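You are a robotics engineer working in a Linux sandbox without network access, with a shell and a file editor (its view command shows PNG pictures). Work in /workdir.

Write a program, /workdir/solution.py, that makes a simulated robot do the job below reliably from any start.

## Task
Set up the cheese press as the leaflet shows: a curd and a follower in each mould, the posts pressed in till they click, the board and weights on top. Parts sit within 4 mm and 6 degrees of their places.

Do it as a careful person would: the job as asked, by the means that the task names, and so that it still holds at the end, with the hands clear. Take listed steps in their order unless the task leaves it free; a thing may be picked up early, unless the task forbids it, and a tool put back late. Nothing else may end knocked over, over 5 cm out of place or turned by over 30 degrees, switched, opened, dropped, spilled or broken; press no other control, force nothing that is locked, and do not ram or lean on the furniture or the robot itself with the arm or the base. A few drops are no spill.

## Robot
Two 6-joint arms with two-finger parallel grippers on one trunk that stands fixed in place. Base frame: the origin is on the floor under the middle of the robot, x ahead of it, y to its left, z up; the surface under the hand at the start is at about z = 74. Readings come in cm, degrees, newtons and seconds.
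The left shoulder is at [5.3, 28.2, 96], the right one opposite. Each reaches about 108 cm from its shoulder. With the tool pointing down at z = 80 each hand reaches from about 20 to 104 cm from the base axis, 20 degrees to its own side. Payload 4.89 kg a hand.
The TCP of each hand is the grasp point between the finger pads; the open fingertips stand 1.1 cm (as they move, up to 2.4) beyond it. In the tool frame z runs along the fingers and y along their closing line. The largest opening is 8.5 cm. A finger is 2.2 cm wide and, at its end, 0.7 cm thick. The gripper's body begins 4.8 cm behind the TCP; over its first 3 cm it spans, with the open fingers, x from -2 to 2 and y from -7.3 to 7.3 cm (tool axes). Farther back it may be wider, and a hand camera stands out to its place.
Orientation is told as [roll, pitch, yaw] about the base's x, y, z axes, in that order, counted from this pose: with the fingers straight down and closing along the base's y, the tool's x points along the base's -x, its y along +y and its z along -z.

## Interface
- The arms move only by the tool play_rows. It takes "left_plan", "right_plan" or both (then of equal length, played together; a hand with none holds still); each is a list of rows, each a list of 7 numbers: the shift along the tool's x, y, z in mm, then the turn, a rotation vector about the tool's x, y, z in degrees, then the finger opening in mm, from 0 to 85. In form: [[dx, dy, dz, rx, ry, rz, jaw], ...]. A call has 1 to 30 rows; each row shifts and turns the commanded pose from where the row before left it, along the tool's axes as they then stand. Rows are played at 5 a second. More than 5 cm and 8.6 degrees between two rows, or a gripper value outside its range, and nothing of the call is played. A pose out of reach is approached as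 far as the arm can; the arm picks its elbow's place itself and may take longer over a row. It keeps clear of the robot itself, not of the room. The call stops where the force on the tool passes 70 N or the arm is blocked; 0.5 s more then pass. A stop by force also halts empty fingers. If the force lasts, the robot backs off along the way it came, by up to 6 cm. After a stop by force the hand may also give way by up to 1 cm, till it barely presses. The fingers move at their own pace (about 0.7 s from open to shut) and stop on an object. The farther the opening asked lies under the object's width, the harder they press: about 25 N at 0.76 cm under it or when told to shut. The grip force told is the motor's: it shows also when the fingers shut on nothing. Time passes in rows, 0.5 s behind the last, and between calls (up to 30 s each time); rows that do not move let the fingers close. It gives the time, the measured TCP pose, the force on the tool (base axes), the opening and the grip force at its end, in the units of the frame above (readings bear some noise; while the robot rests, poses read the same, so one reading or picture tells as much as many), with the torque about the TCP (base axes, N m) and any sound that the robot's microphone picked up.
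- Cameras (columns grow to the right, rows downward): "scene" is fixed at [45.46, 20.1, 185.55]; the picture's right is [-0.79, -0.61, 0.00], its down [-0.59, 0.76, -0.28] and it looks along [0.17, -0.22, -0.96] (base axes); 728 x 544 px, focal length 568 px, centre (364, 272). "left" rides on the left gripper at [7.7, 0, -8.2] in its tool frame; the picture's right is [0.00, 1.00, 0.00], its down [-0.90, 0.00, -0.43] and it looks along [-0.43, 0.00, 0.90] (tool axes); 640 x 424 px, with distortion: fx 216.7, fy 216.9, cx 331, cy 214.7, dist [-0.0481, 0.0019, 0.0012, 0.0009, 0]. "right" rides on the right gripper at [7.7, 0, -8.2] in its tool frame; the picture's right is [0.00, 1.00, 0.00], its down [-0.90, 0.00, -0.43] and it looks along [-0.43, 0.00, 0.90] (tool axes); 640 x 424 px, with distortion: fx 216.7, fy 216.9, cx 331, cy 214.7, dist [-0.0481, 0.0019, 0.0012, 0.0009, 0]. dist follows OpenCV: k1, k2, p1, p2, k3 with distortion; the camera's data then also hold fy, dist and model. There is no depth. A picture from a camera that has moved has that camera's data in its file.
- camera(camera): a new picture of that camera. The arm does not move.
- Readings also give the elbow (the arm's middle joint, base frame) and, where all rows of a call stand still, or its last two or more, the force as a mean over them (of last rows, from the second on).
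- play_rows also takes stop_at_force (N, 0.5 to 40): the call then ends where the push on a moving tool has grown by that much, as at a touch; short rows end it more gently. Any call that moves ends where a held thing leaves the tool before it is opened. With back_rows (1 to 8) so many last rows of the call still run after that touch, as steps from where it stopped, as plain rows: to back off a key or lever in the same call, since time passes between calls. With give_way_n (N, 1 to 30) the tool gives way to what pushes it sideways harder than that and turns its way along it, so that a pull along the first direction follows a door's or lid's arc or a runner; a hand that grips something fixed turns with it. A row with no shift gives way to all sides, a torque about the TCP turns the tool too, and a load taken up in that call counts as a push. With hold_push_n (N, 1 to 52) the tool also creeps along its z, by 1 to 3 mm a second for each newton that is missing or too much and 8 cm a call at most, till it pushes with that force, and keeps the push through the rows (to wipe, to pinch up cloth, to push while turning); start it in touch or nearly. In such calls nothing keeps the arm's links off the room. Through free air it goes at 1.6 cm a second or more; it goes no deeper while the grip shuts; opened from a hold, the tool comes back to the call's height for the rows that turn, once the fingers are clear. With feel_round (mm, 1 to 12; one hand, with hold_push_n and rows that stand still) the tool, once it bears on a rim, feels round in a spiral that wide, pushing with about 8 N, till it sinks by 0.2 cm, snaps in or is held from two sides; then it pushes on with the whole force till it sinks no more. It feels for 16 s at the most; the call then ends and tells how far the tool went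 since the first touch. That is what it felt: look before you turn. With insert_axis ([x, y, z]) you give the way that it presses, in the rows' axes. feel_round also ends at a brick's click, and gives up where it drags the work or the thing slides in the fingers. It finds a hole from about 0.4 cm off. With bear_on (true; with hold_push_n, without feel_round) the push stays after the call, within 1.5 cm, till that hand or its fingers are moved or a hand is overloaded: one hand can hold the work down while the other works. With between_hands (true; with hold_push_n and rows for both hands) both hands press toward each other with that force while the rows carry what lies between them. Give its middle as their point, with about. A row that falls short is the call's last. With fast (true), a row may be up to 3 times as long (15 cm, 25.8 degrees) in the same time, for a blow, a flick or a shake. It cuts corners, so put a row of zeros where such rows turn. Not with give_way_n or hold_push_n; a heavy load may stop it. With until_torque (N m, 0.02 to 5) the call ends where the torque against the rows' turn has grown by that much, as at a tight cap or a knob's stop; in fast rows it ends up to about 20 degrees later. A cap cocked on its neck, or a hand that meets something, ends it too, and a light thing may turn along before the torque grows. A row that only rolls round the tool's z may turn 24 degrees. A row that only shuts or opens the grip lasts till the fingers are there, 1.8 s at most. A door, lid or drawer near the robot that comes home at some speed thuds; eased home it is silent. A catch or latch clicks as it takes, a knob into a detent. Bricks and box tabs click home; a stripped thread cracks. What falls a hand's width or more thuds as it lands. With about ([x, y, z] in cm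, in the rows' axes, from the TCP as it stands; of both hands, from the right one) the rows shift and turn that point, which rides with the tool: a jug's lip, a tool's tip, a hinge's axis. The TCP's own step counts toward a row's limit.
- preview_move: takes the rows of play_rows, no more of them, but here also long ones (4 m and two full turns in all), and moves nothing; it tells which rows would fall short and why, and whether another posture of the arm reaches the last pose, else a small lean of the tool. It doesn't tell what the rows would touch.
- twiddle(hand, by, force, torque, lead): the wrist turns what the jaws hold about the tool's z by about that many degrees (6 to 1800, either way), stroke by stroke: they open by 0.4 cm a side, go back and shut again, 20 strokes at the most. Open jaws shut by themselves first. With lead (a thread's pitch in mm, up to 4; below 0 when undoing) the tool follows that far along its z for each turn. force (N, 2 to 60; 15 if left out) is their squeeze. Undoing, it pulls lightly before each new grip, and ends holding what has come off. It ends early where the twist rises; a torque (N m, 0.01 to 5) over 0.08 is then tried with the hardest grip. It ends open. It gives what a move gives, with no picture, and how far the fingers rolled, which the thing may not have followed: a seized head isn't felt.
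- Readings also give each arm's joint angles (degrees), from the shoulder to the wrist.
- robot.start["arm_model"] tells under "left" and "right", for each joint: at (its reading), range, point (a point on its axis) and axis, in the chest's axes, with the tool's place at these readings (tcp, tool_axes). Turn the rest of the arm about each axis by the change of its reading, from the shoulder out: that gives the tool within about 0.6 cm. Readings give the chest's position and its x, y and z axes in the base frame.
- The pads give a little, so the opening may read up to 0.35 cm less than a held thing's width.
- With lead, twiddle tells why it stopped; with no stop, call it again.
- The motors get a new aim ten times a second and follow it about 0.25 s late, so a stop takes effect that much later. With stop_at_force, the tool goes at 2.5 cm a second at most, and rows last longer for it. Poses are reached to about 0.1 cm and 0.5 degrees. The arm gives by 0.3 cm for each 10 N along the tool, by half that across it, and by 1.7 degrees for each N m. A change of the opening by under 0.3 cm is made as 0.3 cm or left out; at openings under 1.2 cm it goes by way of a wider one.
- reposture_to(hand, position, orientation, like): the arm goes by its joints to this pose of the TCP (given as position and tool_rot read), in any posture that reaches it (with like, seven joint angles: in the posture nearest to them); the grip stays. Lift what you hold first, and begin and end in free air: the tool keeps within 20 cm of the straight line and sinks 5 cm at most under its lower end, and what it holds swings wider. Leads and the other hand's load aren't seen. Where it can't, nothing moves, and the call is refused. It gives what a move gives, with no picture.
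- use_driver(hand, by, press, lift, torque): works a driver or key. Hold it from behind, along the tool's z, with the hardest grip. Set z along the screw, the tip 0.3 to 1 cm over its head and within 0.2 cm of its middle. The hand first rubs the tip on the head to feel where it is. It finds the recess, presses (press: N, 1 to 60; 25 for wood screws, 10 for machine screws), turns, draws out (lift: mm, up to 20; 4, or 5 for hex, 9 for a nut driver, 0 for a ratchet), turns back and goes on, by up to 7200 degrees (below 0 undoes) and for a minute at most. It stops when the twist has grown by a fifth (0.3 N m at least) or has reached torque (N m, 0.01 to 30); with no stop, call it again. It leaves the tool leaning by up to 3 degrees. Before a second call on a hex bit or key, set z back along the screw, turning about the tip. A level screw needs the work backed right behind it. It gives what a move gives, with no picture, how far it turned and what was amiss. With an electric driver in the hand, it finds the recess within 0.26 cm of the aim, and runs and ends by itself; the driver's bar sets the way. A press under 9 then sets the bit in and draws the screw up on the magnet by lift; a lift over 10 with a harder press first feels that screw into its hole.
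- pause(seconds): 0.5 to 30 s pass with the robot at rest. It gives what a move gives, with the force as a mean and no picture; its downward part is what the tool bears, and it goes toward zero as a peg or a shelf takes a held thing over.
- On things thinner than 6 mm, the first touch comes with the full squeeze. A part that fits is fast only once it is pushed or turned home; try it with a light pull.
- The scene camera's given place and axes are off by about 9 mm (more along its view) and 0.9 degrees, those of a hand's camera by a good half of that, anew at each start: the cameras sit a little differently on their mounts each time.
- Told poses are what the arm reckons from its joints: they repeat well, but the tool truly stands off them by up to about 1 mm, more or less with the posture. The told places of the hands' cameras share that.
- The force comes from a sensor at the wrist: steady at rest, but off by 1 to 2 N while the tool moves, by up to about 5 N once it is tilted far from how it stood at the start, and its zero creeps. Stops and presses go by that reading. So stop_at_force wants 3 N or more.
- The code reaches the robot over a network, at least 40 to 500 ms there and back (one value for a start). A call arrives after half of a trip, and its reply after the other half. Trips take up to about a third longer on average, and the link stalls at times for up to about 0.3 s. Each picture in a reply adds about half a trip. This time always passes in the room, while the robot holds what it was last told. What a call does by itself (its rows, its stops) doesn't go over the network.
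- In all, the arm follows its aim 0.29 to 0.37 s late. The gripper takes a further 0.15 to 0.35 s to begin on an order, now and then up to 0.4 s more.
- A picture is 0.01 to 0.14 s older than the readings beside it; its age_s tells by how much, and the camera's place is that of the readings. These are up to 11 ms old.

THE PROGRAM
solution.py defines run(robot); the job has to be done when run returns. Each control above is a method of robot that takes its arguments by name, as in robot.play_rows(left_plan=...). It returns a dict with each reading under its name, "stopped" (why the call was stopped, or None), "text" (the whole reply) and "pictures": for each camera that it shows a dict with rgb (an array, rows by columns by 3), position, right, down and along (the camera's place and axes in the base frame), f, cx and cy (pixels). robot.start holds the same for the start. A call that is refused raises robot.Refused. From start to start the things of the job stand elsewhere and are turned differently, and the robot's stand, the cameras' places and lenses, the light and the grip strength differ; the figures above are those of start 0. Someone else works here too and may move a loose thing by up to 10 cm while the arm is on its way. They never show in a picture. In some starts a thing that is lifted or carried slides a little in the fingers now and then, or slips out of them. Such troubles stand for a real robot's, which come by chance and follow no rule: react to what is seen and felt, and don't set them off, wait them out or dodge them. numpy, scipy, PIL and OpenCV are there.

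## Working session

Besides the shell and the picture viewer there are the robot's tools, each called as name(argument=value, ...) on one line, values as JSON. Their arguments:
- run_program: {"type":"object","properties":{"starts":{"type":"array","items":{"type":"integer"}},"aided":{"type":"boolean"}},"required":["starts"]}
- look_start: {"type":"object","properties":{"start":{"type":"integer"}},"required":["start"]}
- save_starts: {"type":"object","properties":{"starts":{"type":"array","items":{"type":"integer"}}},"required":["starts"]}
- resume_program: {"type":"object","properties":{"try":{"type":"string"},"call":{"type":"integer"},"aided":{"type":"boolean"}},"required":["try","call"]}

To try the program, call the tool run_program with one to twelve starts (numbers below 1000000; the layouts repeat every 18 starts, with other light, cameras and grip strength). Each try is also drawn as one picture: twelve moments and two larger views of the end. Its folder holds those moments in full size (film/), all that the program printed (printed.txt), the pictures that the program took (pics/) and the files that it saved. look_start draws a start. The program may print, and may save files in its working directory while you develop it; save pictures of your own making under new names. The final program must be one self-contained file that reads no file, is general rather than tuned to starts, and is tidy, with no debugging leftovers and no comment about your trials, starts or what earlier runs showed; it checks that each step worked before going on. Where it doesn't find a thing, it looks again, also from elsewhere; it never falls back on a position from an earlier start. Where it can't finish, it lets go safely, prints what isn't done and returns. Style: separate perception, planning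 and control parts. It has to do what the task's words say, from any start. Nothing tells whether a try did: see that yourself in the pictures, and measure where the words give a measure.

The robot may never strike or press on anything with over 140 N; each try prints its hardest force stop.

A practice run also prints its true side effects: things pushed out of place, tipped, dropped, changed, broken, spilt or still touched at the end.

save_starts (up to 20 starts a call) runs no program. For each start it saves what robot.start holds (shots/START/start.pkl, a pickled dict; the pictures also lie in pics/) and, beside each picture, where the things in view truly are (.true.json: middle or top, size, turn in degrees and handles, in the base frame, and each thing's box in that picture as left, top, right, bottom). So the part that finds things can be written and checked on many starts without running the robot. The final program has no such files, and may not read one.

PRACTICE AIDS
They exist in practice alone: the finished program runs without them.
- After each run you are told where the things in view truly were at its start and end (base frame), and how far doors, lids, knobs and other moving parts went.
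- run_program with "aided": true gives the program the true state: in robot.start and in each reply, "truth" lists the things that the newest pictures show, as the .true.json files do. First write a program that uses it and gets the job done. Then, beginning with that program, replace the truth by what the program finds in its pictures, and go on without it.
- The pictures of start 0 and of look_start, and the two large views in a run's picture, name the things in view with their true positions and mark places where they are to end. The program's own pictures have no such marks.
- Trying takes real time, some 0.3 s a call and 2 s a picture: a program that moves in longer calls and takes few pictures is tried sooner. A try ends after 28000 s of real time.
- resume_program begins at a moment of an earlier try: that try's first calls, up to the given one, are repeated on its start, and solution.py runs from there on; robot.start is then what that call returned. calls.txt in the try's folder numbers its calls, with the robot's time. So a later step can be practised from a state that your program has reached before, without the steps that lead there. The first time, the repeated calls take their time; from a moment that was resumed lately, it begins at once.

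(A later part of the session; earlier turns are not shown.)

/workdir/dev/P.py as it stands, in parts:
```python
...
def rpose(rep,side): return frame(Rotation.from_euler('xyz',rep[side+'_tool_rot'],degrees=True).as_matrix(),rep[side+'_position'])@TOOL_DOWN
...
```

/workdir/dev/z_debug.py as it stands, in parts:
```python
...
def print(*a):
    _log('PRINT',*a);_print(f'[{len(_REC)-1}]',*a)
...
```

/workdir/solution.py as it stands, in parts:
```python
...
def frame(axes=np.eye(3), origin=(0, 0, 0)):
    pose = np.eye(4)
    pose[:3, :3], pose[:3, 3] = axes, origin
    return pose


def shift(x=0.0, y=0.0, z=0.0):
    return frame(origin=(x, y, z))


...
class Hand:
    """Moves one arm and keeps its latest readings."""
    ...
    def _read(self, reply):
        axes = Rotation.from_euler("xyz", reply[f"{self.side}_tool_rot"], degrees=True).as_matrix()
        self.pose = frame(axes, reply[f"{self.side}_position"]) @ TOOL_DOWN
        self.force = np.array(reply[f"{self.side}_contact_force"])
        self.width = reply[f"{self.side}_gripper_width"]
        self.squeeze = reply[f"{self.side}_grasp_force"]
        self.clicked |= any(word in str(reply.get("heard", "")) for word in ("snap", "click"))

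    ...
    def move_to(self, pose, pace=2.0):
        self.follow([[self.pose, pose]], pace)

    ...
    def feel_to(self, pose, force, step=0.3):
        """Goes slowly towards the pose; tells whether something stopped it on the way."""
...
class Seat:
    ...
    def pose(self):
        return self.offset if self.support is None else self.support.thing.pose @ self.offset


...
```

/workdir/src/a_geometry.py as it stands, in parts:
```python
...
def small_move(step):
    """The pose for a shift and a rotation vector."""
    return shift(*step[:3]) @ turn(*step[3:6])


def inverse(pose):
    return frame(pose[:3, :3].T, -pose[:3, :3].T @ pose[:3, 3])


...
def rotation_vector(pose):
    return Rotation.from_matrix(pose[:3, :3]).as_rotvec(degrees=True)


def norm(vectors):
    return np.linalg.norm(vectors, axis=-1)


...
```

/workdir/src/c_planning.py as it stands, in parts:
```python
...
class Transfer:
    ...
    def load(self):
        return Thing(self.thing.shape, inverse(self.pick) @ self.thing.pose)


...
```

```bash
cd /workdir && cat src/d_control.py src/e_job.py dev/z_debug.py build.sh lg
```

```text
# =============================================================================
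# Control
# =============================================================================

class Trouble(Exception):
    """A step did not go as planned."""


def between(start, end, share):
    position = start[:3, 3] + share * (end[:3, 3] - start[:3, 3])
    return frame((start @ turn(*share * rotation_vector(inverse(start) @ end)))[:3, :3], position)


def paced(poses, pace):
    """Poses along a path, one for each row, that start and end gently."""
    steps = [inverse(a) @ b for a, b in zip(poses, poses[1:])]
    run = np.cumsum([0] + [max(norm(step[:3, 3]) / pace, norm(rotation_vector(step)) / 7.5, 1e-6)
                           for step in steps])
    count = 1 if run[-1] < 0.3 else int(np.ceil(run[-1] + 2))
    speeds = np.minimum(np.minimum(np.arange(count), np.arange(count)[::-1]) + 0.5, 2)
    marks = np.interp(np.cumsum(speeds) / speeds.sum() * run[-1], run, np.arange(len(poses)))
    indices = np.minimum(marks.astype(int), len(steps) - 1)
    return [between(poses[i], poses[i + 1], mark - i) for i, mark in zip(indices, marks)]


class Camera:
    def __init__(self, robot, name):
        self.robot, self.name, self.mount = robot, name, np.eye(4)
        self.first = View(robot.start["pictures"][name], self.mount)

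    def look(self):
        picture = self.robot.camera(camera=self.name)["pictures"][self.name]
        return View(picture, self.mount, self.first.green)


class Hand:
    """Moves one arm and keeps its latest readings."""

    def __init__(self, robot, side):
        self.robot, self.side = robot, side
        self.arm = Arm(robot.start, side)
        self.camera = Camera(robot, side)
        self.load = None        # what it holds, with the pose in the tool frame
        self.clicked = False
        self._read(robot.start)
        self.opening = min(self.width, 8.5)
        self._camera_to_tool = inverse(self.camera.first.told) @ self.pose

    def _read(self, reply):
        axes = Rotation.from_euler("xyz", reply[f"{self.side}_tool_rot"], degrees=True).as_matrix()
        self.pose = frame(axes, reply[f"{self.side}_position"]) @ TOOL_DOWN
        self.force = np.array(reply[f"{self.side}_contact_force"])
        self.width = reply[f"{self.side}_gripper_width"]
        self.squeeze = reply[f"{self.side}_grasp_force"]
        self.clicked |= any(word in str(reply.get("heard", "")) for word in ("snap", "click"))

    def _play(self, poses, **options):
        """Plays one row for each pose; returns why that was stopped, or None."""
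        steps = [inverse(a) @ b for a, b in zip([self.pose] + poses, poses)]
        rows = [[*map(float, 10 * step[:3, 3]), *map(float, rotation_vector(step)),
                 10.0 * self.opening] for step in steps]
        for first in range(0, len(rows), 30):
            reply = self.robot.play_rows(**{f"{self.side}_plan": rows[first:first + 30]}, **options)
            self._read(reply)
            if reply["stopped"]:
                return reply["stopped"]
        return None

    def follow(self, legs, pace=4.5):
        poses = [pose for leg in legs if not np.allclose(leg[0], leg[-1], atol=0.002)
                 for pose in paced(leg, pace)]
        stopped = self._play(poses + poses[-1:])
        if stopped:
            raise Trouble(f"the {self.side} arm was {stopped}")

    def move_to(self, pose, pace=2.0):
        self.follow([[self.pose, pose]], pace)

    def settle_at(self, pose, point, tolerance=0.05):
        """Moves to the pose, and corrects until a point of the tool frame is at its place."""
        if not np.allclose(pose[:3, :3], self.pose[:3, :3], atol=0.008):
            self.move_to(pose)
        for _ in range(4):
            error = apply(pose, point) - apply(self.pose, point)
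            if norm(error * [1, 1, 0.3]) < tolerance:
                break
            self.move_to(shift(*error) @ self.pose)

    def rise(self, height):
        self.move_to(shift(z=height) @ self.pose)

    def feel_to(self, pose, force, step=0.3):
        """Goes slowly towards the pose; tells whether something stopped it on the way."""
        count = 1 + int(norm(pose[:3, 3] - self.pose[:3, 3]) / step)
        poses = [between(self.pose, pose, (i + 1) / count) for i in range(count)]
        stopped = self._play(poses, stop_at_force=force)
        if stopped and "force" not in stopped:
            raise Trouble(f"the {self.side} arm was {stopped}")
        return bool(stopped)

    def sink_to(self, lowest, enough):
        """Lowers the tool, letting guides lead it aside; tells whether it got low enough."""
        for _ in range(5):
            height = self.pose[2, 3]
            self.feel_to(shift(z=lowest - height) @ self.pose, 6)
            if self.pose[2, 3] < enough or self.pose[2, 3] > height - 0.06:
                break
        return self.pose[2, 3] < enough

    def press(self, force):
        """From a touch, pushes straight down with this force by loading the arm's spring."""
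        touch, axis = self.pose, self.pose[:3, 2]
        give = -0.015 * force * (UP + axis[2] * axis)
        ramp_up = [shift(*share * give) @ touch for share in np.linspace(0, 1, 9)]
        self._play(ramp_up + ramp_up[-1:] * 2 + ramp_up[::-2])

    def open_to(self, opening):
        self.opening = float(opening)
        self._play([self.pose] * 2)

    def look(self):
        view = self.camera.look()
        view.tool = view.told @ self._camera_to_tool
        view.gripper = [Thing(gripper_shape(round(self.width, 1)), view.tool)]
        return view


# =============================================================================
# The job
# =============================================================================

@dataclass(eq=False)
class Seat:
    """A place for a part, in the frame of the part that gives it its position."""
    shape: Shape
    offset: np.ndarray
    entry: float = 0.0          # how far above the seat the part first meets its guides
    support: "Seat" = None
    thing: Thing = None

    @property
    def pose(self):
        return self.offset if self.support is None else self.support.thing.pose @ self.offset


def press_seats(base):
    """The seats of the press in the leaflet's order."""
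    def remoteness(spot):
        return -norm(apply(base.thing.pose, [*spot, 0])[:2])

    pan = Seat(PAN, shift(z=BASE_TOP), 0.6, base)
    rings = sorted(((x, 0) for x in RINGS), key=remoteness)
    moulds = [Seat(MOULD, shift(*at, PAN_FLOOR), PAN.height - PAN_FLOOR, pan) for at in rings]
    fillings = [Seat(shape, shift(z=z), MOULD.height - z, mould) for shape, z in (
        (CURD, MOULD_FLOOR), (FOLLOWER, MOULD_FLOOR + CURD.height)) for mould in moulds]
    posts = [Seat(POST, shift(*at, BASE_TOP - TENON), TENON, base)
             for at in sorted(SOCKETS, key=remoteness)]
    stack = BASE_TOP + PAN_FLOOR + MOULD_FLOOR + CURD.height + FOLLOWER.height
    board = Seat(BOARD, shift(z=stack), BASE_TOP - TENON + POST.height - stack, base)
    weights = [Seat(WEIGHT, shift(x, 0, BOARD_TOP), BOARD.height - BOARD_TOP, board) for x in PEGS]
    return [pan] + moulds + fillings + posts + [board] + weights


def aligned(shape, pose, goal):
    """The goal, spun as far as the shape's symmetry allows to be nearest to the pose."""
    relative = inverse(goal) @ pose
    spin = heading(swing(relative[:3, 2], UP) @ relative)
    return goal @ turn(z=spin - wrap(spin, shape.period) if shape.period else spin)


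PARTS = {BOARD: 1, PAN: 1, CURD: 2, MOULD: 2, FOLLOWER: 2, WEIGHT: 3}
LOOKS = [(26, 0, 0), (17, 80, 0), (17, 0, 30), (17, -80, 0), (15, 0, -10)]
NUDGES = [np.zeros(3)] * 2 + list(circle(0.15, 0, count=6)) + list(circle(0.3, 0, count=10))


class Job:
    def __init__(self, robot):
        self.overhead = Camera(robot, "scene")
        self.hands = {hand.arm: hand for hand in (Hand(robot, "left"), Hand(robot, "right"))}
        self.things, self.seats = [], []
        self.table = self.base = self.rack = None

    # ---- moving about ----

    def travel(self, hand, goal, opening=None, legs=3):
        """Brings a hand over everything to the goal; with two legs it stays above it."""
        for other in self.hands.values():
            if other is not hand and goal is not hand.arm.home:
                self.park(other)
        width = round(max(hand.width, opening or 0), 1)
        path = plan_path(hand.arm, Terrain(self.things), hand.pose, goal, width, hand.load)
        if path is None:
            raise Trouble(f"there is no free way for the {hand.side} arm")
        if opening is not None and opening != hand.opening:
            hand.follow(path[:1])
            hand.opening, path = opening, path[1:legs]
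        hand.follow(path[:legs], pace=3.0 if hand.load else 4.5)

    def park(self, hand):
        if norm(hand.pose[:3, 3] - hand.arm.home[:3, 3]) > 3:
            self.travel(hand, hand.arm.home)

    def look_at(self, hand, target, *how):
        pose = plan_look(hand.arm, Terrain(self.things), target, *how)
        if pose is None:
            return None
        self.travel(hand, pose, opening=8.5)
        return hand.look()

    def tools(self):
        return {arm: hand.pose for arm, hand in self.hands.items()}

    # ---- keeping track of things ----

    def seated(self):
        return [seat.thing for seat in self.seats if seat.thing is not None]

    def loose(self, shape):
        return [t for t in self.things if t.shape is shape and t not in self.seated()]

    def move_thing(self, thing, pose):
        """Notes a new pose for a thing and for all that stands on it."""
        change = pose @ inverse(thing.pose)
        for seat in self.seats + self.slots:
            if seat.thing is not None and seat.support.thing is thing:
                self.move_thing(seat.thing, change @ seat.thing.pose)
        thing.pose = pose

    def survey(self):
        for hand in self.hands.values():
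            self.park(hand)
        view = self.overhead.look()
        self.take_stock(view)
        return view

    def take_stock(self, view):
        self.table = find_table(view)
        leaflet = find_leaflet(view, self.table)
        self.things = [leaflet] if leaflet else []
        for shape, count in {BASE: 1, BOARD: 1, RACK: 1, **PARTS}.items():
            self.things += [t for t in search(view, shape, self.table, self.things)[:count] if t.match > 0.3]
        self.base, self.rack = (Seat(s, np.eye(4), thing=self.loose(s)[0]) for s in (BASE, RACK))
        self.slots = [Seat(POST, shift(x, 0, RACK_TOP - TENON), TENON, self.rack) for x in RACK_SLOTS]
        for slot in self.slots:
            slot.thing = Thing(POST, slot.pose)
            self.things.append(slot.thing)

    def calibrate(self, overview):
        """Works out how the cameras sit on their mounts, from views of the base."""
        for hand in self.hands.values():
            base, views = self.base.thing, []
            for how in LOOKS:
                view = self.look_at(hand, base.middle, *how)
                if view is not None and not views:
                    found = search(view, BASE, self.table, [], around=base.middle)
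                    found = min(found, key=lambda t: norm(t.middle - base.middle))
                    change = aligned(BASE, base.pose, found.pose) @ inverse(base.pose)
                    overview.pose = change @ overview.pose
                    for thing in self.things:
                        thing.pose = change @ thing.pose
                views += [view] if view else []
            targets = [base] + self.loose(BOARD)
            hand.camera.mount, found, agreement = fit_mount(views, targets, self.things, ON_TABLE, WIDEST)
            for thing, new in zip(targets, found):
                thing.pose = new.pose
        pose = gap_to_front(views[0], base)
        targets = [t for t in self.things if t.shape in PARTS or t is base]
        self.overhead.mount = fit_mount([overview], [base] + self.loose(BOARD), self.things, (0.01,) * 6, WIDE)[0]
        self.take_stock(overview)
        self.base.thing.pose = pose

    # ---- the steps for one part ----

    def choose(self, seat):
        plans = [plan_transfer(self.tools(), thing, seat.pose, self.things)
                 for thing in self.loose(seat.shape)]
        plans = [plan for plan in plans if plan is not None]
        if not plans:
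            raise Trouble(f"no {seat.shape.name} is within reach")
        return min(plans, key=lambda plan: plan.cost)

    def observe(self, hand, thing):
        """Looks at a loose thing from close by; tells how far it is from where it was thought."""
        view, before = hand.look(), thing.middle
        if any(slot.thing is thing for slot in self.slots):
            rack = locate(view, self.rack.thing, self.things, self.table)
            if rack is not None:
                self.move_thing(self.rack.thing, aligned(RACK, self.rack.thing.pose, rack.pose))
        found = locate(view, thing, self.things, self.table)
        if found is None:
            raise Trouble(f"the {thing.shape.name} is not where it was seen")
        thing.pose = found.pose
        return norm(thing.middle - before)

    def pick(self, seat):
        plan = self.choose(seat)
        thing = plan.thing
        for _ in range(6):
            hand = self.hands[plan.arm]
            self.travel(hand, plan.pick, plan.grip.approach, legs=2)
            moved = self.observe(hand, thing)
            if moved > 1.0:
                plan = plan_transfer(self.tools(), thing, seat.pose, self.things)
                if plan is None:
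                    break
                continue
            plan = plan_transfer({plan.arm: hand.pose}, thing, seat.pose, self.things)
            if plan is None:
                break
            load = plan.load
            self.travel(hand, plan.pick, plan.grip.approach, legs=2)
            hand.feel_to(plan.pick, 5, 0.5)
            if self.observe(hand, thing) < 0.4 and norm((hand.pose - plan.pick)[:3, 3]) < 0.5:
                hand.settle_at(thing.pose @ inverse(load.pose), np.zeros(3), 0.08)
                hand.open_to(plan.grip.squeeze)
                if abs(hand.width - plan.grip.width + 0.1) > 0.35:
                    raise Trouble(f"the fingers missed the {thing.shape.name}")
                hand.load = Thing(thing.shape, inverse(hand.pose) @ thing.pose)
                self.things.remove(thing)
                for slot in self.slots:
                    slot.thing = None if slot.thing is thing else slot.thing
                hand.move_to(shift(z=2) @ hand.pose, 0.6)
                return hand, plan
        raise Trouble(f"the {thing.shape.name} could not be taken")

    def aim(self, hand, seat):
        """The tool's pose that puts the load in the seat, from a picture that shows both."""
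        view = hand.look()
        load = locate_held(view, hand.load, self.things)
        if load.match > 0.3:
            hand.load = load
        held = Thing(load.shape, view.tool @ hand.load.pose)
        for support, reaches in ((self.base, WIDE), (seat.support, NARROW)):
            found = fit([view], support.thing, self.things + [held], reaches=reaches)
            if found.match > 0.4:
                self.move_thing(support.thing, found.pose)
        return aligned(seat.shape, held.pose, seat.pose) @ inverse(hand.load.pose)

    def put(self, hand, plan, seat):
        hover = shift(z=seat.entry + 0.5)
        self.travel(hand, hover @ shift(z=1) @ aligned(seat.shape, plan.place @ plan.load.pose, seat.pose) @ inverse(hand.load.pose), legs=2)
        goal = self.aim(hand, seat)
        for index, nudge in enumerate(NUDGES):
            if index < 2:
                hand.move_to(frame(goal[:3, :3], [*goal[:2, 3], max(hand.pose[2, 3], (hover @ goal)[2, 3])]))
                hand.move_to(hover @ goal)
                goal = self.aim(hand, seat)
            hand.settle_at(shift(*nudge) @ hover @ goal, hand.load.pose[:3, 3])
            if seat.shape is CURD:
                goal = raised_clear(Terrain(self.things), goal, plan.grip.width, 6.0)
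            if hand.sink_to(goal[2, 3] - (0 if seat.shape is CURD else 0.3), goal[2, 3] + 0.3):
                break
            hand.move_to(hover @ goal)
        else:
            raise Trouble(f"the {seat.shape.name} does not go into its place")
        hand.open_to(plan.grip.release)
        seat.thing, hand.load = Thing(seat.shape, seat.pose), None
        self.things.append(seat.thing)
        self.travel(hand, hand.pose, legs=1)
        view = hand.look()
        found = fit([view], seat.thing, self.things, reaches=NARROW)

    def press_home(self, post):
        arm, tool = plan_press(self.tools(), post, self.things)
        hand = self.hands[arm]
        self.travel(hand, shift(z=0.6) @ tool, 0.0)
        hand.settle_at(shift(z=0.6) @ tool, np.zeros(3), 0.08)
        hand.clicked = False
        if hand.feel_to(shift(z=-0.5) @ tool, 5):
            hand.press(50)
        hand.rise(3)

    def build(self):
        self.calibrate(self.survey())
        self.seats = press_seats(self.base)
        for seat in self.seats:
            hand, plan = self.pick(seat)
            hand.clicked = False
            self.put(hand, plan, seat)
            if seat.shape is POST and not hand.clicked:
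                self.press_home(seat.thing)
        for hand in self.hands.values():
            self.park(hand)


def run(robot):
    Job(robot).build()


# ---------------------------------------------------------------- development only
import pickle as _pk, traceback as _tb, sys as _sys, time as _time
np.set_printoptions(precision=2, suppress=True, linewidth=200)
_SH={'cheese press base':BASE,'drip pan':PAN,'cheese mould':MOULD,'curd round':CURD,'follower':FOLLOWER,'pressing board':BOARD,'iron weight':WEIGHT,'press post':POST}
_REC=[];_LOG=[];_TRUTH=[[]]
def _log(*a):
    _LOG.append(f'[{len(_REC)-1}] '+' '.join(str(x) for x in a))
class _Robot:
    def __init__(s,r):
        s.r=r;s.start=r.start;s.Refused=r.Refused;s.keep('start',{},r.start)
    def keep(s,name,k,rep):
        d=dict(rep);d['pictures']={c:{a:b for a,b in p.items() if a!='rgb'} for c,p in rep.get('pictures',{}).items()}
        _REC.append((name,k,d))
        if name=='camera':_TRUTH[0]=rep.get('truth') or []
    def __getattr__(s,name):
        def f(**k):
            rep=getattr(s.r,name)(**k);s.keep(name,k,rep)
            if name=='play_rows':
                side='left' if 'left_plan' in k else 'right';rows=k[side+'_plan']
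                who=[fr.name for fr in _tb.extract_stack()[-6:-2]]
                _log('   ',side[0],'/'.join(who[-3:]),len(rows),'t',rep['t'],rep[side+'_position'],rep[side+'_tool_rot'],'F',rep[side+'_contact_force'],'w',rep[side+'_gripper_width'],rep[side+'_grasp_force'],'STOP '+rep['stopped'][:110] if rep['stopped'] else '',*[l for l in rep['text'].split('\n') if 'heard' in l])
            return rep
        return f
def _err(t,pose=None):
    if t is None: return 'None'
    pose=t.pose if pose is None else pose
    c=apply(pose,t.shape.middle+([0,-2.3,0] if t.shape is PAN else [0,0,.3] if t.shape is BASE else 0))
    s=f'{t.shape.name} m{t.match:.2f} at {c} h{heading(pose):.1f} t{tilt(pose):.1f}'
    T=[x for x in _TRUTH[0] if _SH.get(x['name']) is t.shape]
    if T:
        x=min(T,key=lambda x:norm(c-x['centre']));s+=f" ERR {c-x['centre']} tilt {x['tilt']}"+(f" dyaw {wrap(heading(pose)-x['yaw'],360 if t.shape is not BOARD else 180):.1f}" if t.shape.period else '')
    return s
def _wrap(name,show):
    old=globals()[name]
    def new(*a,**k):
        r=old(*a,**k);caller=_sys._getframe(1).f_code.co_name
        m=show(caller,r,*a)
        if m:_log(name,'<',caller,m)
        return r
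    globals()[name]=new
_wrap('fit',lambda c,r,*a:None if c in('search','fitted','<genexpr>','<listcomp>') else _err(r))
_wrap('locate',lambda c,r,*a:_err(r))
_wrap('locate_held',lambda c,r,v,l,*a:_err(r,v.tool@r.pose)+f' shift {r.pose[:3,3]-l.pose[:3,3]} rot {rotation_vector(r.pose@inverse(l.pose))}')
_wrap('search',lambda c,r,v,sh,*a:sh.name+': '+' | '.join(_err(t) for t in r[:4] if t.match>.2))
_wrap('fit_mount',lambda c,r,*a:f'{r[0][:3,3]} {rotation_vector(r[0])} agree {np.array(r[2])} '+' | '.join(_err(t) for t in r[1][:2]))
_wrap('plan_transfer',lambda c,r,*a:None if c in('<genexpr>','<listcomp>') else r and f'{r.arm.side} cost {r.cost:.1f} lean {180-tilt(r.pick):.0f} {180-tilt(r.place):.0f} yaw {r.arm.yaw(r.pick):.0f} {r.arm.yaw(r.place):.0f} grip {r.grip.width}')
_run=run;_print=print
def print(*a):
    _log('PRINT',*a);_print(f'[{len(_REC)-1}]',*a)
def run(robot,save=True):
    r=_Robot(robot);t0=_time.process_time()
    try:_run(r)
    except Exception:
        print(_tb.format_exc()[-700:])
        if save:
            for c in('scene','left','right'):r.camera(camera=c)
    _print('calls',len(_REC),'pics',sum(x[0]=='camera' for x in _REC),'cpu',round(_time.process_time()-t0),'snaps',sum('snap' in x[2].get('text','') for x in _REC))
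    if save:
        open('log.txt','w').write('\n'.join(_LOG)+'\n');_pk.dump(_REC,open('rec.pkl','wb'))
#!/bin/bash
cd /workdir
python - "$1" <<'P'
import glob,sys
s='\n\n\n'.join(open(f).read().strip('\n') for f in sorted(glob.glob('src/[a-y]_*.py')))+'\n'
if sys.argv[1]!='final': s+=open('dev/z_debug.py').read()
open('solution.py','w').write(s)
P
python -c "import solution" && wc -l solution.py
#!/bin/bash
# lg RUN from to [grep -v pattern]
sed 's/  */ /g; s/\[ /[/g; s/ \]/]/g; s/stopped in row \([0-9]*\) ([a-z]* hand): the force on the tool changed.*asked[^h]*/force/; s/\/follow//; s/, /,/g' /workdir/runs/$1/log.txt | awk -F'[][]' -v a=$2 -v b=$3 '$2>=a && $2<=b' | grep -v "fit < locate\|${4:-XXXX}" | cut -c1-${W:-170}
```

```bash
cd /workdir && cat dev/P.py dev/pic.py dev/sub.py; ls runs; ls runs/005_start4 | head; cat shots/0/*true*.json 2>/dev/null | head -c 1500; ls shots/0 shots/0/pics
```

```text
import sys,glob,pickle,time,json
sys.path[:0]=['.']
exec(''.join(open(f).read() for f in sorted(glob.glob('/workdir/src/[a-y]_*.py'))))
from PIL import Image
np.set_printoptions(precision=2,suppress=True,linewidth=200)
SH={'cheese press base':BASE,'drip pan':PAN,'cheese mould':MOULD,'curd round':CURD,'follower':FOLLOWER,'pressing board':BOARD,'iron weight':WEIGHT,'press post':POST}
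def tthing(t):
    sh=SH[t['name']];T=shift(*t['centre'])@turn(z=t['yaw'])@shift(z=-t['size'][2]/2)
    return Thing(sh,T@shift(0,2.3,0) if sh is PAN else T)
def overlay(view,things,others=(),scale=2,crop=None,hull=True):
    im=cv2.resize(np.clip(view.rgb,0,255).astype('u1'),None,fx=scale,fy=scale,interpolation=cv2.INTER_CUBIC)
    P=lambda p:tuple(int(round(x)) for x in np.clip((p+.5)*scale-.5,-9999,9999))
    for t in things:
        pts,n,w,top=model_edges(view,t.shape,t.pose);W=apply(t.pose,pts);w=w*view.sees(W,in_line([view],t,others));px=view.project(W)
        off,st=find_edges(view,t.shape,px,n,top,2)
        for p,a,o,s in zip(px,w,off,st):
            if a>0: cv2.circle(im,P(p),1 if scale>2 else 0,(0,255,0) if s>.3 and abs(o)<1 else (255,0,0),-1)
    for g in view.gripper if hull else []:
        for s in g.shape.solids:
            s=np.vstack([s[i]*(1-f)+s[j]*f for i in range(0,len(s),max(1,len(s)//20)) for j in range(0,i,max(1,len(s)//20)) for f in np.linspace(0,1,9)])
            px=view.project(apply(g.pose,s));px=px[view.holds(px,-80)]
            if len(px)>2:cv2.polylines(im,[cv2.convexHull((px*scale).astype('i4'))],True,(255,0,255))
    if crop is not None:
        c=P(np.array(crop[:2]));r=int(crop[2]*scale);im=cv2.warpAffine(im,np.float32([[1,0,r-c[0]],[0,1,r-c[1]]]),(2*r,2*r))
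    return im
def sheet(ims,n,out='/workdir/pics/a.png'):
    ims=list(ims)
    while len(ims)%n:ims.append(ims[0]*0)
    Image.fromarray(np.vstack([np.hstack(ims[i:i+n]) for i in range(0,len(ims),n)])).save(out)
def load_run(d):
    d=d if '/' in d else glob.glob(f'/workdir/runs/{d}')[0]
    rec=pickle.load(open(d+'/rec.pkl','rb'));files=sorted(glob.glob(d+'/pics/*.png'),key=lambda f:int(f.split('/')[-1].split('_')[0]))
    class Pic(dict):
        def __missing__(s,k): return np.array(Image.open(s['file']).convert('RGB'))
    js=[(f,json.load(open(f[:-3]+'json'))) for f in files]
    for name,k,rep in rec:
        for c,p in list(rep['pictures'].items()):
            m=[i for i,(f,j) in enumerate(js) if f.endswith(c+'.png') and np.allclose(j['position'],p['position'],atol=.011)]
            if m: rep['pictures'][c]=Pic(p,file=js.pop(m[0])[0])
    return rec
def rpose(rep,side): return frame(Rotation.from_euler('xyz',rep[side+'_tool_rot'],degrees=True).as_matrix(),rep[side+'_position'])@TOOL_DOWN
def get_view(rec,i,mount=np.eye(4)):
    c=rec[i][1]['camera'];st=rec[0][2];first=View(st['pictures'][c],np.eye(4));v=View(rec[i][2]['pictures'][c],mount,first.green);v.side=c;v.truth=rec[i][2].get('truth')
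    if c!='scene':
        v.tool=v.told@inverse(first.told)@rpose(st,c);w=[r[2][c+'_gripper_width'] for r in rec[:i] if c+'_gripper_width' in r[2]][-1];v.gripper=[Thing(gripper_shape(round(w,1)),v.tool)]
    return v
import re
def mounts(run):
    L=[l for l in open(f'/workdir/runs/{run}/log.txt') if 'fit_mount <' in l];rec=pickle.load(open(f'/workdir/runs/{run}/rec.pkl','rb'));M={'scene':np.eye(4)}
    for l in L:
        g=re.findall(r'\[([^\]]*)\]',l);side=rec[int(g[0])][1]['camera'] if len(g[3].split())>1 else 'scene'
        M[side]=small_move([*map(float,g[1].split()),*map(float,g[2].split())])
    return M
def rectify(v,pose,z,half,res):
    xs,ys=np.arange(-half[0],half[0],res),np.arange(half[1],-half[1],-res)
    im=sample(v.rgb,v.project(apply(pose,np.stack(np.meshgrid(xs,ys,[z]),-1)[:,:,0]))).astype('u1')
    return im,lambda x,y:(int(round((x+half[0])/res)),int(round((half[1]-y)/res)))
exec(open('dev/P.py').read())
ims=[]
for a in sys.argv[1:]:
    if 'start' in a: rec=load_run(a);run=a;continue
    p=list(rec[int(a)][2]['pictures'].values())[0];im=cv2.resize(p['rgb'],(640,424));cv2.putText(im,run+' '+a,(5,20),0,.6,(255,0,255),2);ims.append(im)
sheet(ims,min(3,len(ims)) if len(ims)!=4 else 2)
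def sub(p,*pairs):
    s=open(p).read()
    for a,b in pairs:
        assert a in s,a
        s=s.replace(a,b)
    open(p,'w').write(s)
002_start0
003_start7
004_start0
004_start7
005_start1
005_start2
005_start3
005_start4
005_start5
005_start6
005_start7
005_start8
calls.txt
film
film.png
log.txt
pics
printed.txt
rec.pkl
solution.py
shots/0:
pics
start.pkl

shots/0/pics:
000_left.json
000_left.png
000_left.true.json
000_right.json
000_right.png
000_right.true.json
000_scene.json
000_scene.png
000_scene.true.json
```

```bash
cd /workdir && ./lg 005_start4 28 62; echo; ./lg 005_start5 28 56
```

```text
[28] r build/pick/feel_to 8 t 68.0 [88.75,-30.14,77.25] [0.0,-0.1,4.1] F [-0.4,0.0,0.8] w 1.6 0.0 
[29] locate < observe drip pan m0.99 at [89.23 -36.49 75.] h4.2 t0.0 ERR [0.13 -0.09 -0.] tilt 0 dyaw 0.2
[30] r build/pick/open_to 2 t 69.7 [88.74,-30.13,77.25] [0.0,-0.2,4.1] F [-1.2,0.1,2.6] w 0.28 38.7 
[31] r pick/move_to 7 t 71.8 [88.76,-30.04,79.16] [0.1,-0.1,4.1] F [-0.5,0.3,-1.9] w 0.28 38.6 
[32] r put/travel 28 t 78.2 [65.59,-2.08,82.87] [0.4,-0.3,-176.1] F [0.5,-0.3,-1.1] w 0.28 38.5 
[33] locate_held < aim drip pan m0.94 at [65.2 4.21 80.45] h-176.0 t1.3 ERR [0.1 -0.09 -0.05] tilt 1 dyaw 0.0 shift [-0.04 0.07 0.06] rot [-0.8 -0.04 -0.16]
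[33] fit < aim base m1.00 at [65.39 2.17 75.8] h-176.1 t0.0 ERR [0.09 -0.03 -0.] tilt 0 dyaw -0.1
[33] fit < aim base m1.00 at [65.39 2.17 75.8] h-176.1 t0.0 ERR [0.09 -0.03 -0.] tilt 0 dyaw -0.1
[34] r put/move_to 2 t 79.6 [65.75,-1.9,82.83] [-1.1,-0.4,-176.0] F [0.1,0.1,-1.4] w 0.28 38.2 
[35] r put/move_to 4 t 81.2 [65.7,-1.79,81.31] [-0.7,-0.1,-176.5] F [-0.1,0.6,-0.8] w 0.28 38.6 
[36] locate_held < aim drip pan m0.99 at [65.34 4.51 79.05] h-176.2 t0.5 ERR [0.04 -0.09 -0.05] tilt 0 dyaw -0.2 shift [0. 0.01 0.01] rot [-0.12 0.08 -0.1]
[36] fit < aim base m0.99 at [65.41 2.15 75.8] h-176.0 t0.0 ERR [0.11 -0.05 -0.] tilt 0 dyaw 0.0
[36] fit < aim base m0.99 at [65.41 2.15 75.8] h-176.0 t0.0 ERR [0.11 -0.05 -0.] tilt 0 dyaw 0.0
[37] r settle_at/move_to 2 t 82.5 [65.77,-1.85,81.38] [-0.6,-0.1,-176.5] F [-0.5,0.8,-0.9] w 0.28 38.4 
[38] r settle_at/move_to 2 t 83.7 [65.71,-1.94,81.44] [-0.6,-0.1,-176.5] F [-0.5,0.7,-0.9] w 0.28 38.1 
[39] r settle_at/move_to 2 t 84.8 [65.69,-1.82,81.31] [-0.6,-0.1,-176.5] F [-0.4,0.4,-0.9] w 0.28 38.3 
[40] r settle_at/move_to 2 t 85.9 [65.7,-1.83,81.36] [-0.6,-0.1,-176.5] F [-0.5,0.1,-0.9] w 0.28 38.2 
[41] r put/sink_to/feel_to 5 t 87.8 [65.72,-1.85,80.51] [-0.7,0.6,-176.4] F [-0.5,0.3,-0.1] w 0.28 38.1 STOP forcehe commanded pose now l
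[42] r build/put/open_to 2 t 89.3 [65.75,-1.85,80.55] [-0.7,0.0,-176.4] F [-0.4,0.5,-0.1] w 1.28 0.0 
[43] r put/travel 4 t 90.9 [65.69,-1.86,83.92] [-0.7,0.0,-176.4] F [0.3,0.1,-0.7] w 1.28 0.1 
[44] fit < put drip pan m0.65 at [65.19 4.49 78.] h-176.5 t0.0 ERR [-0.11 -0.01 -0.3] tilt 2 dyaw -0.5
[44] plan_transfer < choose right cost 0.8 lean 0 0 yaw 15 19 grip 6.0
[44] plan_transfer < choose left cost 1.0 lean 10 10 yaw -15 -26 grip 6.0
[45] r pick/travel 26 t 97.4 [77.27,-50.22,84.42] [0.1,0.2,15.3] F [-0.6,-0.1,-0.2] w 7.8 0.0 
[46] locate < observe mould m1.00 at [77.08 -50.17 77.3] h-0.8 t0.0 ERR [0.08 -0.07 0.] tilt 0
[46] plan_transfer < pick right cost 0.2 lean 0 0 yaw 14 19 grip 6.0
[47] r pick/travel 3 t 99.1 [77.05,-50.22,84.51] [-0.3,-0.1,14.3] F [0.1,0.4,-0.2] w 7.8 0.1 
[48] r build/pick/feel_to 9 t 101.6 [77.08,-50.16,80.08] [0.5,-0.1,14.3] F [-0.2,-0.2,0.3] w 7.8 0.0 
[49] locate < observe mould m0.96 at [77.07 -50.16 77.3] h-2.5 t0.0 ERR [0.07 -0.06 0.] tilt 0
[50] r settle_at/move_to 2 t 103.0 [77.07,-50.13,80.08] [-0.2,-0.1,12.3] F [-0.1,0.0,0.1] w 7.8 0.1 
[51] r build/pick/open_to 2 t 105.1 [77.07,-50.13,80.09] [-0.2,-0.1,12.3] F [-0.2,0.2,0.2] w 5.88 42.7 
[52] r pick/move_to 7 t 107.2 [77.07,-50.11,82.12] [-0.2,-0.1,12.3] F [-0.4,0.3,-0.8] w 5.88 42.8 
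[53] r put/travel 22 t 112.4 [69.3,2.44,87.42] [0.0,-0.2,16.8] F [-0.4,0.4,-0.2] w 5.88 42.3 
[54] locate_held < aim mould m0.91 at [69.29 2.42 84.61] h2.0 t0.2 ERR [0.09 -0.08 0.01] tilt 0 shift [-0.03 0.05 -0.] rot [0. -0.17 -0.]
[54] fit < aim base m0.99 at [65.39 2.19 75.8] h-176.1 t0.0 ERR [0.09 -0.01 -0.] tilt 0 dyaw -0.1
[54] fit < aim drip pan m0.86 at [65.42 4.46 78.] h-176.4 t0.0 ERR [0.12 -0.04 -0.3] tilt 2 dyaw -0.4
[55] r put/move_to 2 t 113.8 [69.36,2.39,87.42] [-0.4,0.2,16.8] F [-0.6,0.4,-0.2] w 5.88 42.1 
[56] r put/move_to 4 t 115.3 [69.43,2.47,85.63] [-0.4,0.2,16.8] F [-0.2,0.2,0.1] w 5.88 42.4 
[57] locate_held < aim mould m0.92 at [69.44 2.44 82.88] h2.0 t0.2 ERR [0.14 -0.06 0.08] tilt 0 shift [0. 0.01 -0.] rot [-0.1 -0.03 -0.]
[57] fit < aim base m1.00 at [65.38 2.2 75.8] h-176.1 t0.0 ERR [0.08 -0. -0.] tilt 0 dyaw -0.1
[57] fit < aim drip pan m0.87 at [65.44 4.47 78.] h-176.5 t0.0 ERR [0.14 -0.03 -0.3] tilt 2 dyaw -0.5
[58] r settle_at/move_to 2 t 116.7 [69.48,2.35,85.66] [-0.4,0.2,16.8] F [-0.2,0.1,-0.2] w 5.88 42.4 
[59] r settle_at/move_to 2 t 117.8 [69.38,2.4,85.5] [-0.4,0.2,16.8] F [-0.2,-0.4,-0.3] w 5.88 42.2 
[60] r settle_at/move_to 2 t 118.9 [69.45,2.47,85.59] [-0.4,0.2,16.8] F [-0.4,-0.2,-0.4] w 5.88 42.5 
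[61] r settle_at/move_to 2 t 120.0 [69.39,2.39,85.6] [-0.4,0.2,16.8] F [-0.1,0.0,-0.6] w 5.88 42.7 
[62] r put/sink_to/feel_to 9 t 122.3 [69.42,2.41,84.09] [-0.4,0.2,16.8] F [0.1,0.0,1.2] w 5.88 42.6 STOP forcehe commanded pose now l

[28] r build/pick/feel_to 8 t 66.2 [90.51,-23.44,77.2] [0.2,0.0,37.8] F [-0.1,0.0,0.3] w 1.59 0.1 
[29] locate < observe drip pan m0.98 at [94.39 -28.48 75.] h37.5 t0.0 ERR [-0.01 0.12 -0.] tilt 0 dyaw -0.5
[30] r build/pick/open_to 2 t 68.0 [90.51,-23.44,77.2] [0.2,0.0,37.3] F [-0.3,-0.3,0.8] w 0.29 38.8 
[31] r pick/move_to 7 t 70.0 [90.54,-23.42,79.16] [-0.1,0.1,37.3] F [0.6,0.4,-1.4] w 0.29 38.5 
[32] r put/travel 23 t 75.4 [72.6,3.45,82.72] [0.0,0.0,170.4] F [-0.1,-0.2,-1.4] w 0.29 38.6 
[33] locate_held < aim drip pan m0.88 at [73.7 9.74 80.49] h170.3 t0.6 ERR [-0. 0.04 -0.01] tilt 1 dyaw 0.3 shift [0.08 0.1 0.06] rot [-0.81 -0.1 0.38]
[33] fit < aim base m0.98 at [73.37 7.54 75.8] h170.5 t0.0 ERR [0.07 0.04 0.] tilt 0 dyaw -0.5
[33] fit < aim base m0.98 at [73.37 7.54 75.8] h170.5 t0.0 ERR [0.07 0.04 0.] tilt 0 dyaw -0.5
[34] r put/move_to 2 t 76.6 [72.63,3.54,82.73] [-0.6,0.2,170.9] F [0.2,-0.1,-1.8] w 0.29 38.4 
[35] r put/move_to 4 t 78.0 [72.61,3.66,81.28] [-0.6,0.2,170.9] F [-0.4,0.1,-0.5] w 0.29 38.2 
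[36] locate_held < aim drip pan m0.97 at [73.66 9.96 79.12] h170.9 t0.0 ERR [0.06 0.06 0.02] tilt 0 dyaw -0.1 shift [0.01 0.03 0.01] rot [-0.1 0.14 -0.16]
[36] fit < aim base m0.98 at [73.35 7.54 75.8] h170.5 t0.0 ERR [0.05 0.04 0.] tilt 0 dyaw -0.5
[36] fit < aim base m0.98 at [73.35 7.54 75.8] h170.5 t0.0 ERR [0.05 0.04 0.] tilt 0 dyaw -0.5
[37] r settle_at/move_to 2 t 79.2 [72.73,3.58,81.35] [-0.6,0.2,170.9] F [-0.3,0.0,-1.5] w 0.29 38.0 
[38] r settle_at/move_to 2 t 80.3 [72.58,3.62,81.3] [-0.6,0.2,170.9] F [0.0,-0.1,-2.0] w 0.29 38.2 
[39] r settle_at/move_to 2 t 81.4 [72.72,3.68,81.34] [-0.6,0.2,170.9] F [-0.2,-0.2,-1.3] w 0.29 37.9 
[40] r settle_at/move_to 2 t 82.4 [72.61,3.64,81.28] [-0.6,0.2,170.9] F [0.0,0.5,-1.1] w 0.29 38.0 
[41] r put/sink_to/feel_to 5 t 84.3 [72.65,3.62,80.36] [-1.7,0.2,170.7] F [-0.2,-0.2,2.2] w 0.32 38.2 STOP forcehe commanded pose now l
[42] r build/put/open_to 2 t 85.8 [72.65,3.64,80.28] [-0.6,0.3,170.6] F [0.7,0.2,1.0] w 1.28 0.0 
[43] r put/travel 4 t 87.3 [72.62,3.63,83.92] [-0.6,0.3,170.6] F [0.4,0.0,-0.2] w 1.28 0.0 
[44] fit < put drip pan m0.61 at [73.78 9.92 78.] h170.7 t0.0 ERR [0.08 0.02 -0.5] tilt 4 dyaw -0.3
[44] plan_transfer < choose right cost 0.6 lean 0 0 yaw 15 21 grip 6.0
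[44] plan_transfer < choose left cost 0.2 lean 0 0 yaw -17 -9 grip 6.0
[45] r park/travel 27 t 93.8 [32.04,-63.05,105.97] [0.2,0.2,-0.2] F [0.2,0.0,0.5] w 1.28 0.0 
[46] l pick/travel 18 t 98.2 [54.2,4.52,84.24] [0.1,0.3,-16.5] F [-0.1,0.0,-0.1] w 7.83 0.2 
[47] locate < observe mould m0.55 at [54.47 3.9 77.15] h1.4 t2.7 ERR [0.07 0. -0.15] tilt 0
[47] plan_transfer < pick left cost 0.2 lean 3 0 yaw -15 -9 grip 6.0
[48] l pick/travel 5 t 100.1 [54.54,4.03,84.46] [-2.6,-0.5,-15.5] F [-0.4,0.0,-0.3] w 7.83 0.1 
[49] l build/pick/feel_to 10 t 102.8 [54.44,4.08,79.91] [-2.8,-0.1,-15.5] F [-0.1,-0.4,-0.2] w 7.83 0.0 
[50] locate < observe mould m0.97 at [54.41 3.83 77.29] h-0.0 t0.1 ERR [0.01 -0.07 -0.01] tilt 0
[51] l settle_at/move_to 4 t 104.3 [54.41,3.8,80.1] [-0.2,0.5,-16.6] F [0.0,0.1,0.1] w 7.83 0.0 
[52] l build/pick/open_to 2 t 106.0 [54.41,3.79,80.13] [-0.1,0.3,-16.5] F [0.2,-0.2,-0.5] w 6.0 42.3 
[53] l pick/move_to 7 t 108.1 [54.38,3.83,82.08] [-0.1,0.3,-16.5] F [-0.1,-0.2,-0.8] w 6.0 43.4 
[54] l put/travel 13 t 111.4 [77.15,6.78,87.71] [0.0,0.2,-10.8] F [-0.4,-0.4,-0.6] w 6.0 42.4 
[55] locate_held < aim mould m0.91 at [77.11 6.74 84.86] h5.7 t0.2 ERR [0.01 -0.06 -0.04] tilt 0 shift [0.02 -0.09 0.] rot [0.01 -0.06 0.]
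[55] fit < aim base m1.00 at [73.29 7.44 75.8] h170.3 t0.0 ERR [-0.01 -0.06 0.] tilt 0 dyaw -0.7
[55] fit < aim drip pan m0.66 at [73.71 9.87 78.] h170.0 t0.0 ERR [0.01 -0.03 -0.5] tilt 4 dyaw -1.0
[56] l put/move_to 2 t 112.6 [77.22,7.01,87.68] [0.0,0.2,-10.8] F [-0.1,-0.3,-0.6] w 6.0 42.1 
```

```bash
cd /workdir && sed -n 38,44p runs/005_start4/calls.txt | cut -c1-200; cat > dev/t8.py <<'E'
exec(open('dev/P.py').read())
# is the turn error carried on (random walk) or drawn anew around the commanded pose?
E=[];C=[]
for run in ['004_start0','005_start3','005_start8']:
    rec=pickle.load(open(f'runs/{run}/rec.pkl','rb'))
    for side in('left','right'):
        prev=rpose(rec[0][2],side);cmd=prev.copy();out=[]
        for n,k,rep in rec[1:]:
            if n=='play_rows' and side+'_plan' in k:
                T=np.eye(4);rot=0
                for r in k[side+'_plan']:T=T@small_move([r[0]/10,r[1]/10,r[2]/10,*r[3:6]]);rot+=norm(np.array(r[3:6]))
                now=rpose(rep,side);cmd=cmd@T
                if rep['stopped']:cmd=now.copy()
                else: out.append((rot,*rotation_vector(now@inverse(prev@T)),*rotation_vector(now@inverse(cmd)),*(now-prev@T)[:3,3],norm(T[:3,3])))
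                prev=now
        E+=out
E=np.array(E)
for lo,hi in((0,1e-3),(1e-3,.3),(.3,1),(1,5),(5,999)):
    m=(E[:,0]>=lo)&(E[:,0]<hi);print(lo,hi,m.sum(),'vs prev',E[m,1:4].std(0),'vs cmd',E[m,4:7].std(0))
np.set_printoptions(precision=3)
for lo,hi in((0,1e-3),(1e-3,.3),(.3,1),(1,5),(5,999)):
    m=(E[:,10]>=lo)&(E[:,10]<hi);print(lo,hi,m.sum(),'pos',E[m,7:10].std(0))
E
python dev/t8.py
```

```text
38 83.7 s play_rows
39 84.8 s play_rows
40 85.9 s play_rows
41 87.8 s play_rows
42 89.3 s play_rows
43 90.9 s play_rows
44 91.0 s camera
0 0.001 157 vs prev [0.06 0.08 0.03] vs cmd [0.15 0.21 0.16]
0.001 0.3 69 vs prev [0.19 0.19 0.13] vs cmd [0.2  0.27 0.23]
0.3 1 78 vs prev [0.21 0.21 0.16] vs cmd [0.19 0.28 0.19]
1 5 19 vs prev [0.16 0.19 0.2 ] vs cmd [0.14 0.24 0.21]
5 999 75 vs prev [0.18 0.18 0.16] vs cmd [0.17 0.18 0.18]
0 0.001 80 pos [0.02  0.016 0.037]
0.001 0.3 116 pos [0.035 0.04  0.035]
0.3 1 6 pos [0.021 0.043 0.02 ]
1 5 85 pos [0.033 0.032 0.065]
5 999 111 pos [0.082 0.06  0.084]
```

```bash
cd /workdir && cat > dev/x1.py <<'E'

def run(robot):
    h=Hand.__new__(Hand);h.robot=robot;h.side='right';h.clicked=False;h._read(robot.start);h.opening=0.0
    def truth():
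        T={t['name']:t for t in robot.camera(camera='right')['truth']}
        p,b=T['drip pan'],T['cheese press base'];return p,b
    def play(rows,**k):
        r=robot.play_rows(right_plan=rows,**k);h._read(r);return r
    p,b=truth();home=h.pose;b0=np.array(b['centre'])
    for mode,off in [('own',(0.25,0.0)),('own',(0.2,0.25)),('own',(-0.25,-0.25)),('feel',(0.25,0.0)),('feel',(-0.25,-0.25)),('feel',(0,0))]:
        h.move_to(shift(*(np.array(b['centre'])-b0+[*off,0]))@frame(h.pose[:3,:3],home[:3,3]))
        h.feel_to(shift(z=-1.6)@h.pose,5)
        print(mode,off,'touch',h.pose[:3,3],h.force)
        if mode=='own':
            a=np.arange(28)*np.pi/4;r=np.minimum(np.minimum(np.arange(28)*0.025,0.35),(27-np.arange(28))*0.12)
            poses=[shift(x,y)@h.pose for x,y in zip(r*np.cos(a),r*np.sin(a))]
            steps=[inverse(a)@b for a,b in zip([h.pose]+poses,poses)]
            rep=play([[*map(float,10*s[:3,3]),0,0,0,0] for s in steps],hold_push_n=5,insert_axis=[float(x) for x in -h.pose[2,:3]])
        else:
            rep=play([[0]*7]*3,hold_push_n=8,feel_round=4)
        print(' ',rep['t'],h.pose[:3,3],h.force,rep['stopped'],'|',[l for l in rep['text'].split('\n') if not l.startswith(('left','right','t:','chest'))])
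        p,b=truth();print('  pan',p['centre'],p['tilt'],p['yaw'],'base',b['centre'],b['yaw'])
        h.move_to(shift(z=home[2,3]-h.pose[2,3])@h.pose)
E
./build.sh final && cat dev/x1.py >> solution.py
```

```text
1398 solution.py
```

resume_program(try="005_start4", call=40, aided=true)

```text
start 4: the program ran to its end; ended at 170 s after 31 calls; force stops 0; side effects: cp pan is still touched; picture: runs/006_start4/film.png
truly, at the start (base frame, cm): cheese press base middle [65.3, 2.2, 75.8], turned -176.0 degrees; drip pan middle [89.1, -36.4, 75.0], turned 4.0 degrees; cheese mould middle [87.9, -1.4, 77.3], turned 97.0 degrees; curd round middle [76.8, -13.8, 76.0], turned 25.0 degrees; follower middle [67.9, -35.8, 76.9], turned -172.0 degrees; cheese mould middle [77.0, -50.1, 77.3], turned -169.0 degrees; curd round middle [70.1, -24.4, 76.0], turned 178.0 degrees; follower middle [57.7, -37.0, 76.9], turned -27.0 degrees; pressing board middle [68.5, 27.0, 76.4], turned -90.0 degrees; iron weight middle [56.3, 38.6, 75.3], turned -109.0 degrees; iron weight middle [53.7, 20.7, 75.3], turned -136.0 degrees; iron weight middle [83.3, 8.4, 75.3], turned 85.0 degrees; press post middle [80.7, 32.6, 83.1], turned -75.0 degrees; press post middle [82.0, 27.8, 83.1], turned -75.0 degrees; press post middle [83.3, 22.9, 83.1], turned -75.0 degrees; press post middle [84.6, 18.1, 83.1], turned -75.0 degrees
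truly, at the end (base frame, cm): cheese press base middle [65.5, 1.3, 75.8], turned -179.0 degrees; drip pan middle [65.3, 3.8, 79.3], turned -179.0 degrees; cheese mould middle [87.9, -1.4, 77.3], turned 97.0 degrees; curd round middle [67.9, -15.6, 76.0], turned 15.0 degrees; follower middle [67.9, -35.8, 76.9], turned -172.0 degrees; cheese mould middle [77.0, -50.1, 77.3], turned -169.0 degrees; curd round middle [70.1, -24.4, 76.0], turned 178.0 degrees; follower middle [57.7, -37.0, 76.9], turned -27.0 degrees; pressing board middle [68.5, 27.0, 76.4], turned -90.0 degrees; iron weight middle [56.3, 38.6, 75.3], turned -109.0 degrees; iron weight middle [53.7, 20.7, 75.3], turned -136.0 degrees; iron weight middle [83.3, 8.4, 75.3], turned 85.0 degrees; press post middle [80.7, 32.6, 83.1], turned -75.0 degrees; press post middle [82.0, 27.8, 83.1], turned -75.0 degrees; press post middle [83.3, 22.9, 83.1], turned -75.0 degrees; press post middle [84.6, 18.1, 83.1], turned -75.0 degrees
own (0.25, 0.0) touch [66.   -1.86 80.57] [-0.2  0.  -1.9]
  95.3 [65.98 -1.91 80.21] [0.2 0.5 1. ] None | []
  pan [65.5, 4.5, 78.1] 0 -176.0 base [65.6, 2.1, 75.8] -176.0
own (0.2, 0.25) touch [66.2  -1.64 80.72] [-0.2  0.4 -0.6]
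  106.2 [66.2  -1.55 80.17] [-0.7  0.7  4.1] None | []
  pan [65.8, 4.8, 78.0] 0 -176.0 base [65.9, 2.5, 75.8] -176.0
own (-0.25, -0.25) touch [66.13 -1.74 80.15] [ 0.   0.7 -0.1]
  117.4 [66.15 -1.67 80.09] [-0.3  1.2  3.3] None | []
  pan [65.7, 4.7, 78.0] 0 -176.0 base [65.9, 2.4, 75.8] -176.0
feel (0.25, 0.0) touch [66.65 -1.61 80.63] [-0.2  0.1 -1.1]
  139.3 [65.63 -2.64 80.08] [ 7.3 -4.1  6.9] None | ['the right tool went since the first touch: [-1.03, -1.06, -0.5]']
  pan [65.3, 3.7, 78.1] 1 -178.0 base [65.5, 1.5, 75.8] -178.0
feel (-0.25, -0.25) touch [65.7  -2.8  80.57] [-0.5  0.6 -1.2]
  152.6 [65.64 -2.31 80.1 ] [-0.9  0.4  0.3] stopped in row 3 (right hand): it sank and bears again, or is held from two sides; the commanded pose is now the measured one | ['the right tool went since the first touch: [-0.04, 0.47, -0.49]', 'stopped in row 3 (right hand): it sank and bears again, or is held from two sides; the commanded pose is now the measured one']
  pan [65.4, 4.0, 78.1] 0 -178.0 base [65.4, 1.7, 75.8] -178.0
feel (0, 0) touch [65.93 -2.29 80.49] [-1.3  0.3 -1.1]
  168.3 [65.68 -2.7  80.11] [ 2.3 -2.6 -0.7] stopped in row 3 (right hand): it sank and bears again, or is held from two sides; the commanded pose is now the measured one | ['the right tool went since the first touch: [-0.23, -0.39, -0.21]', 'stopped in row 3 (right hand): it sank and bears again, or is held from two sides; the commanded pose is now the measured one']
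  pan [65.5, 3.7, 78.1] 0 -179.0 base [65.6, 1.3, 75.8] -179.0
```

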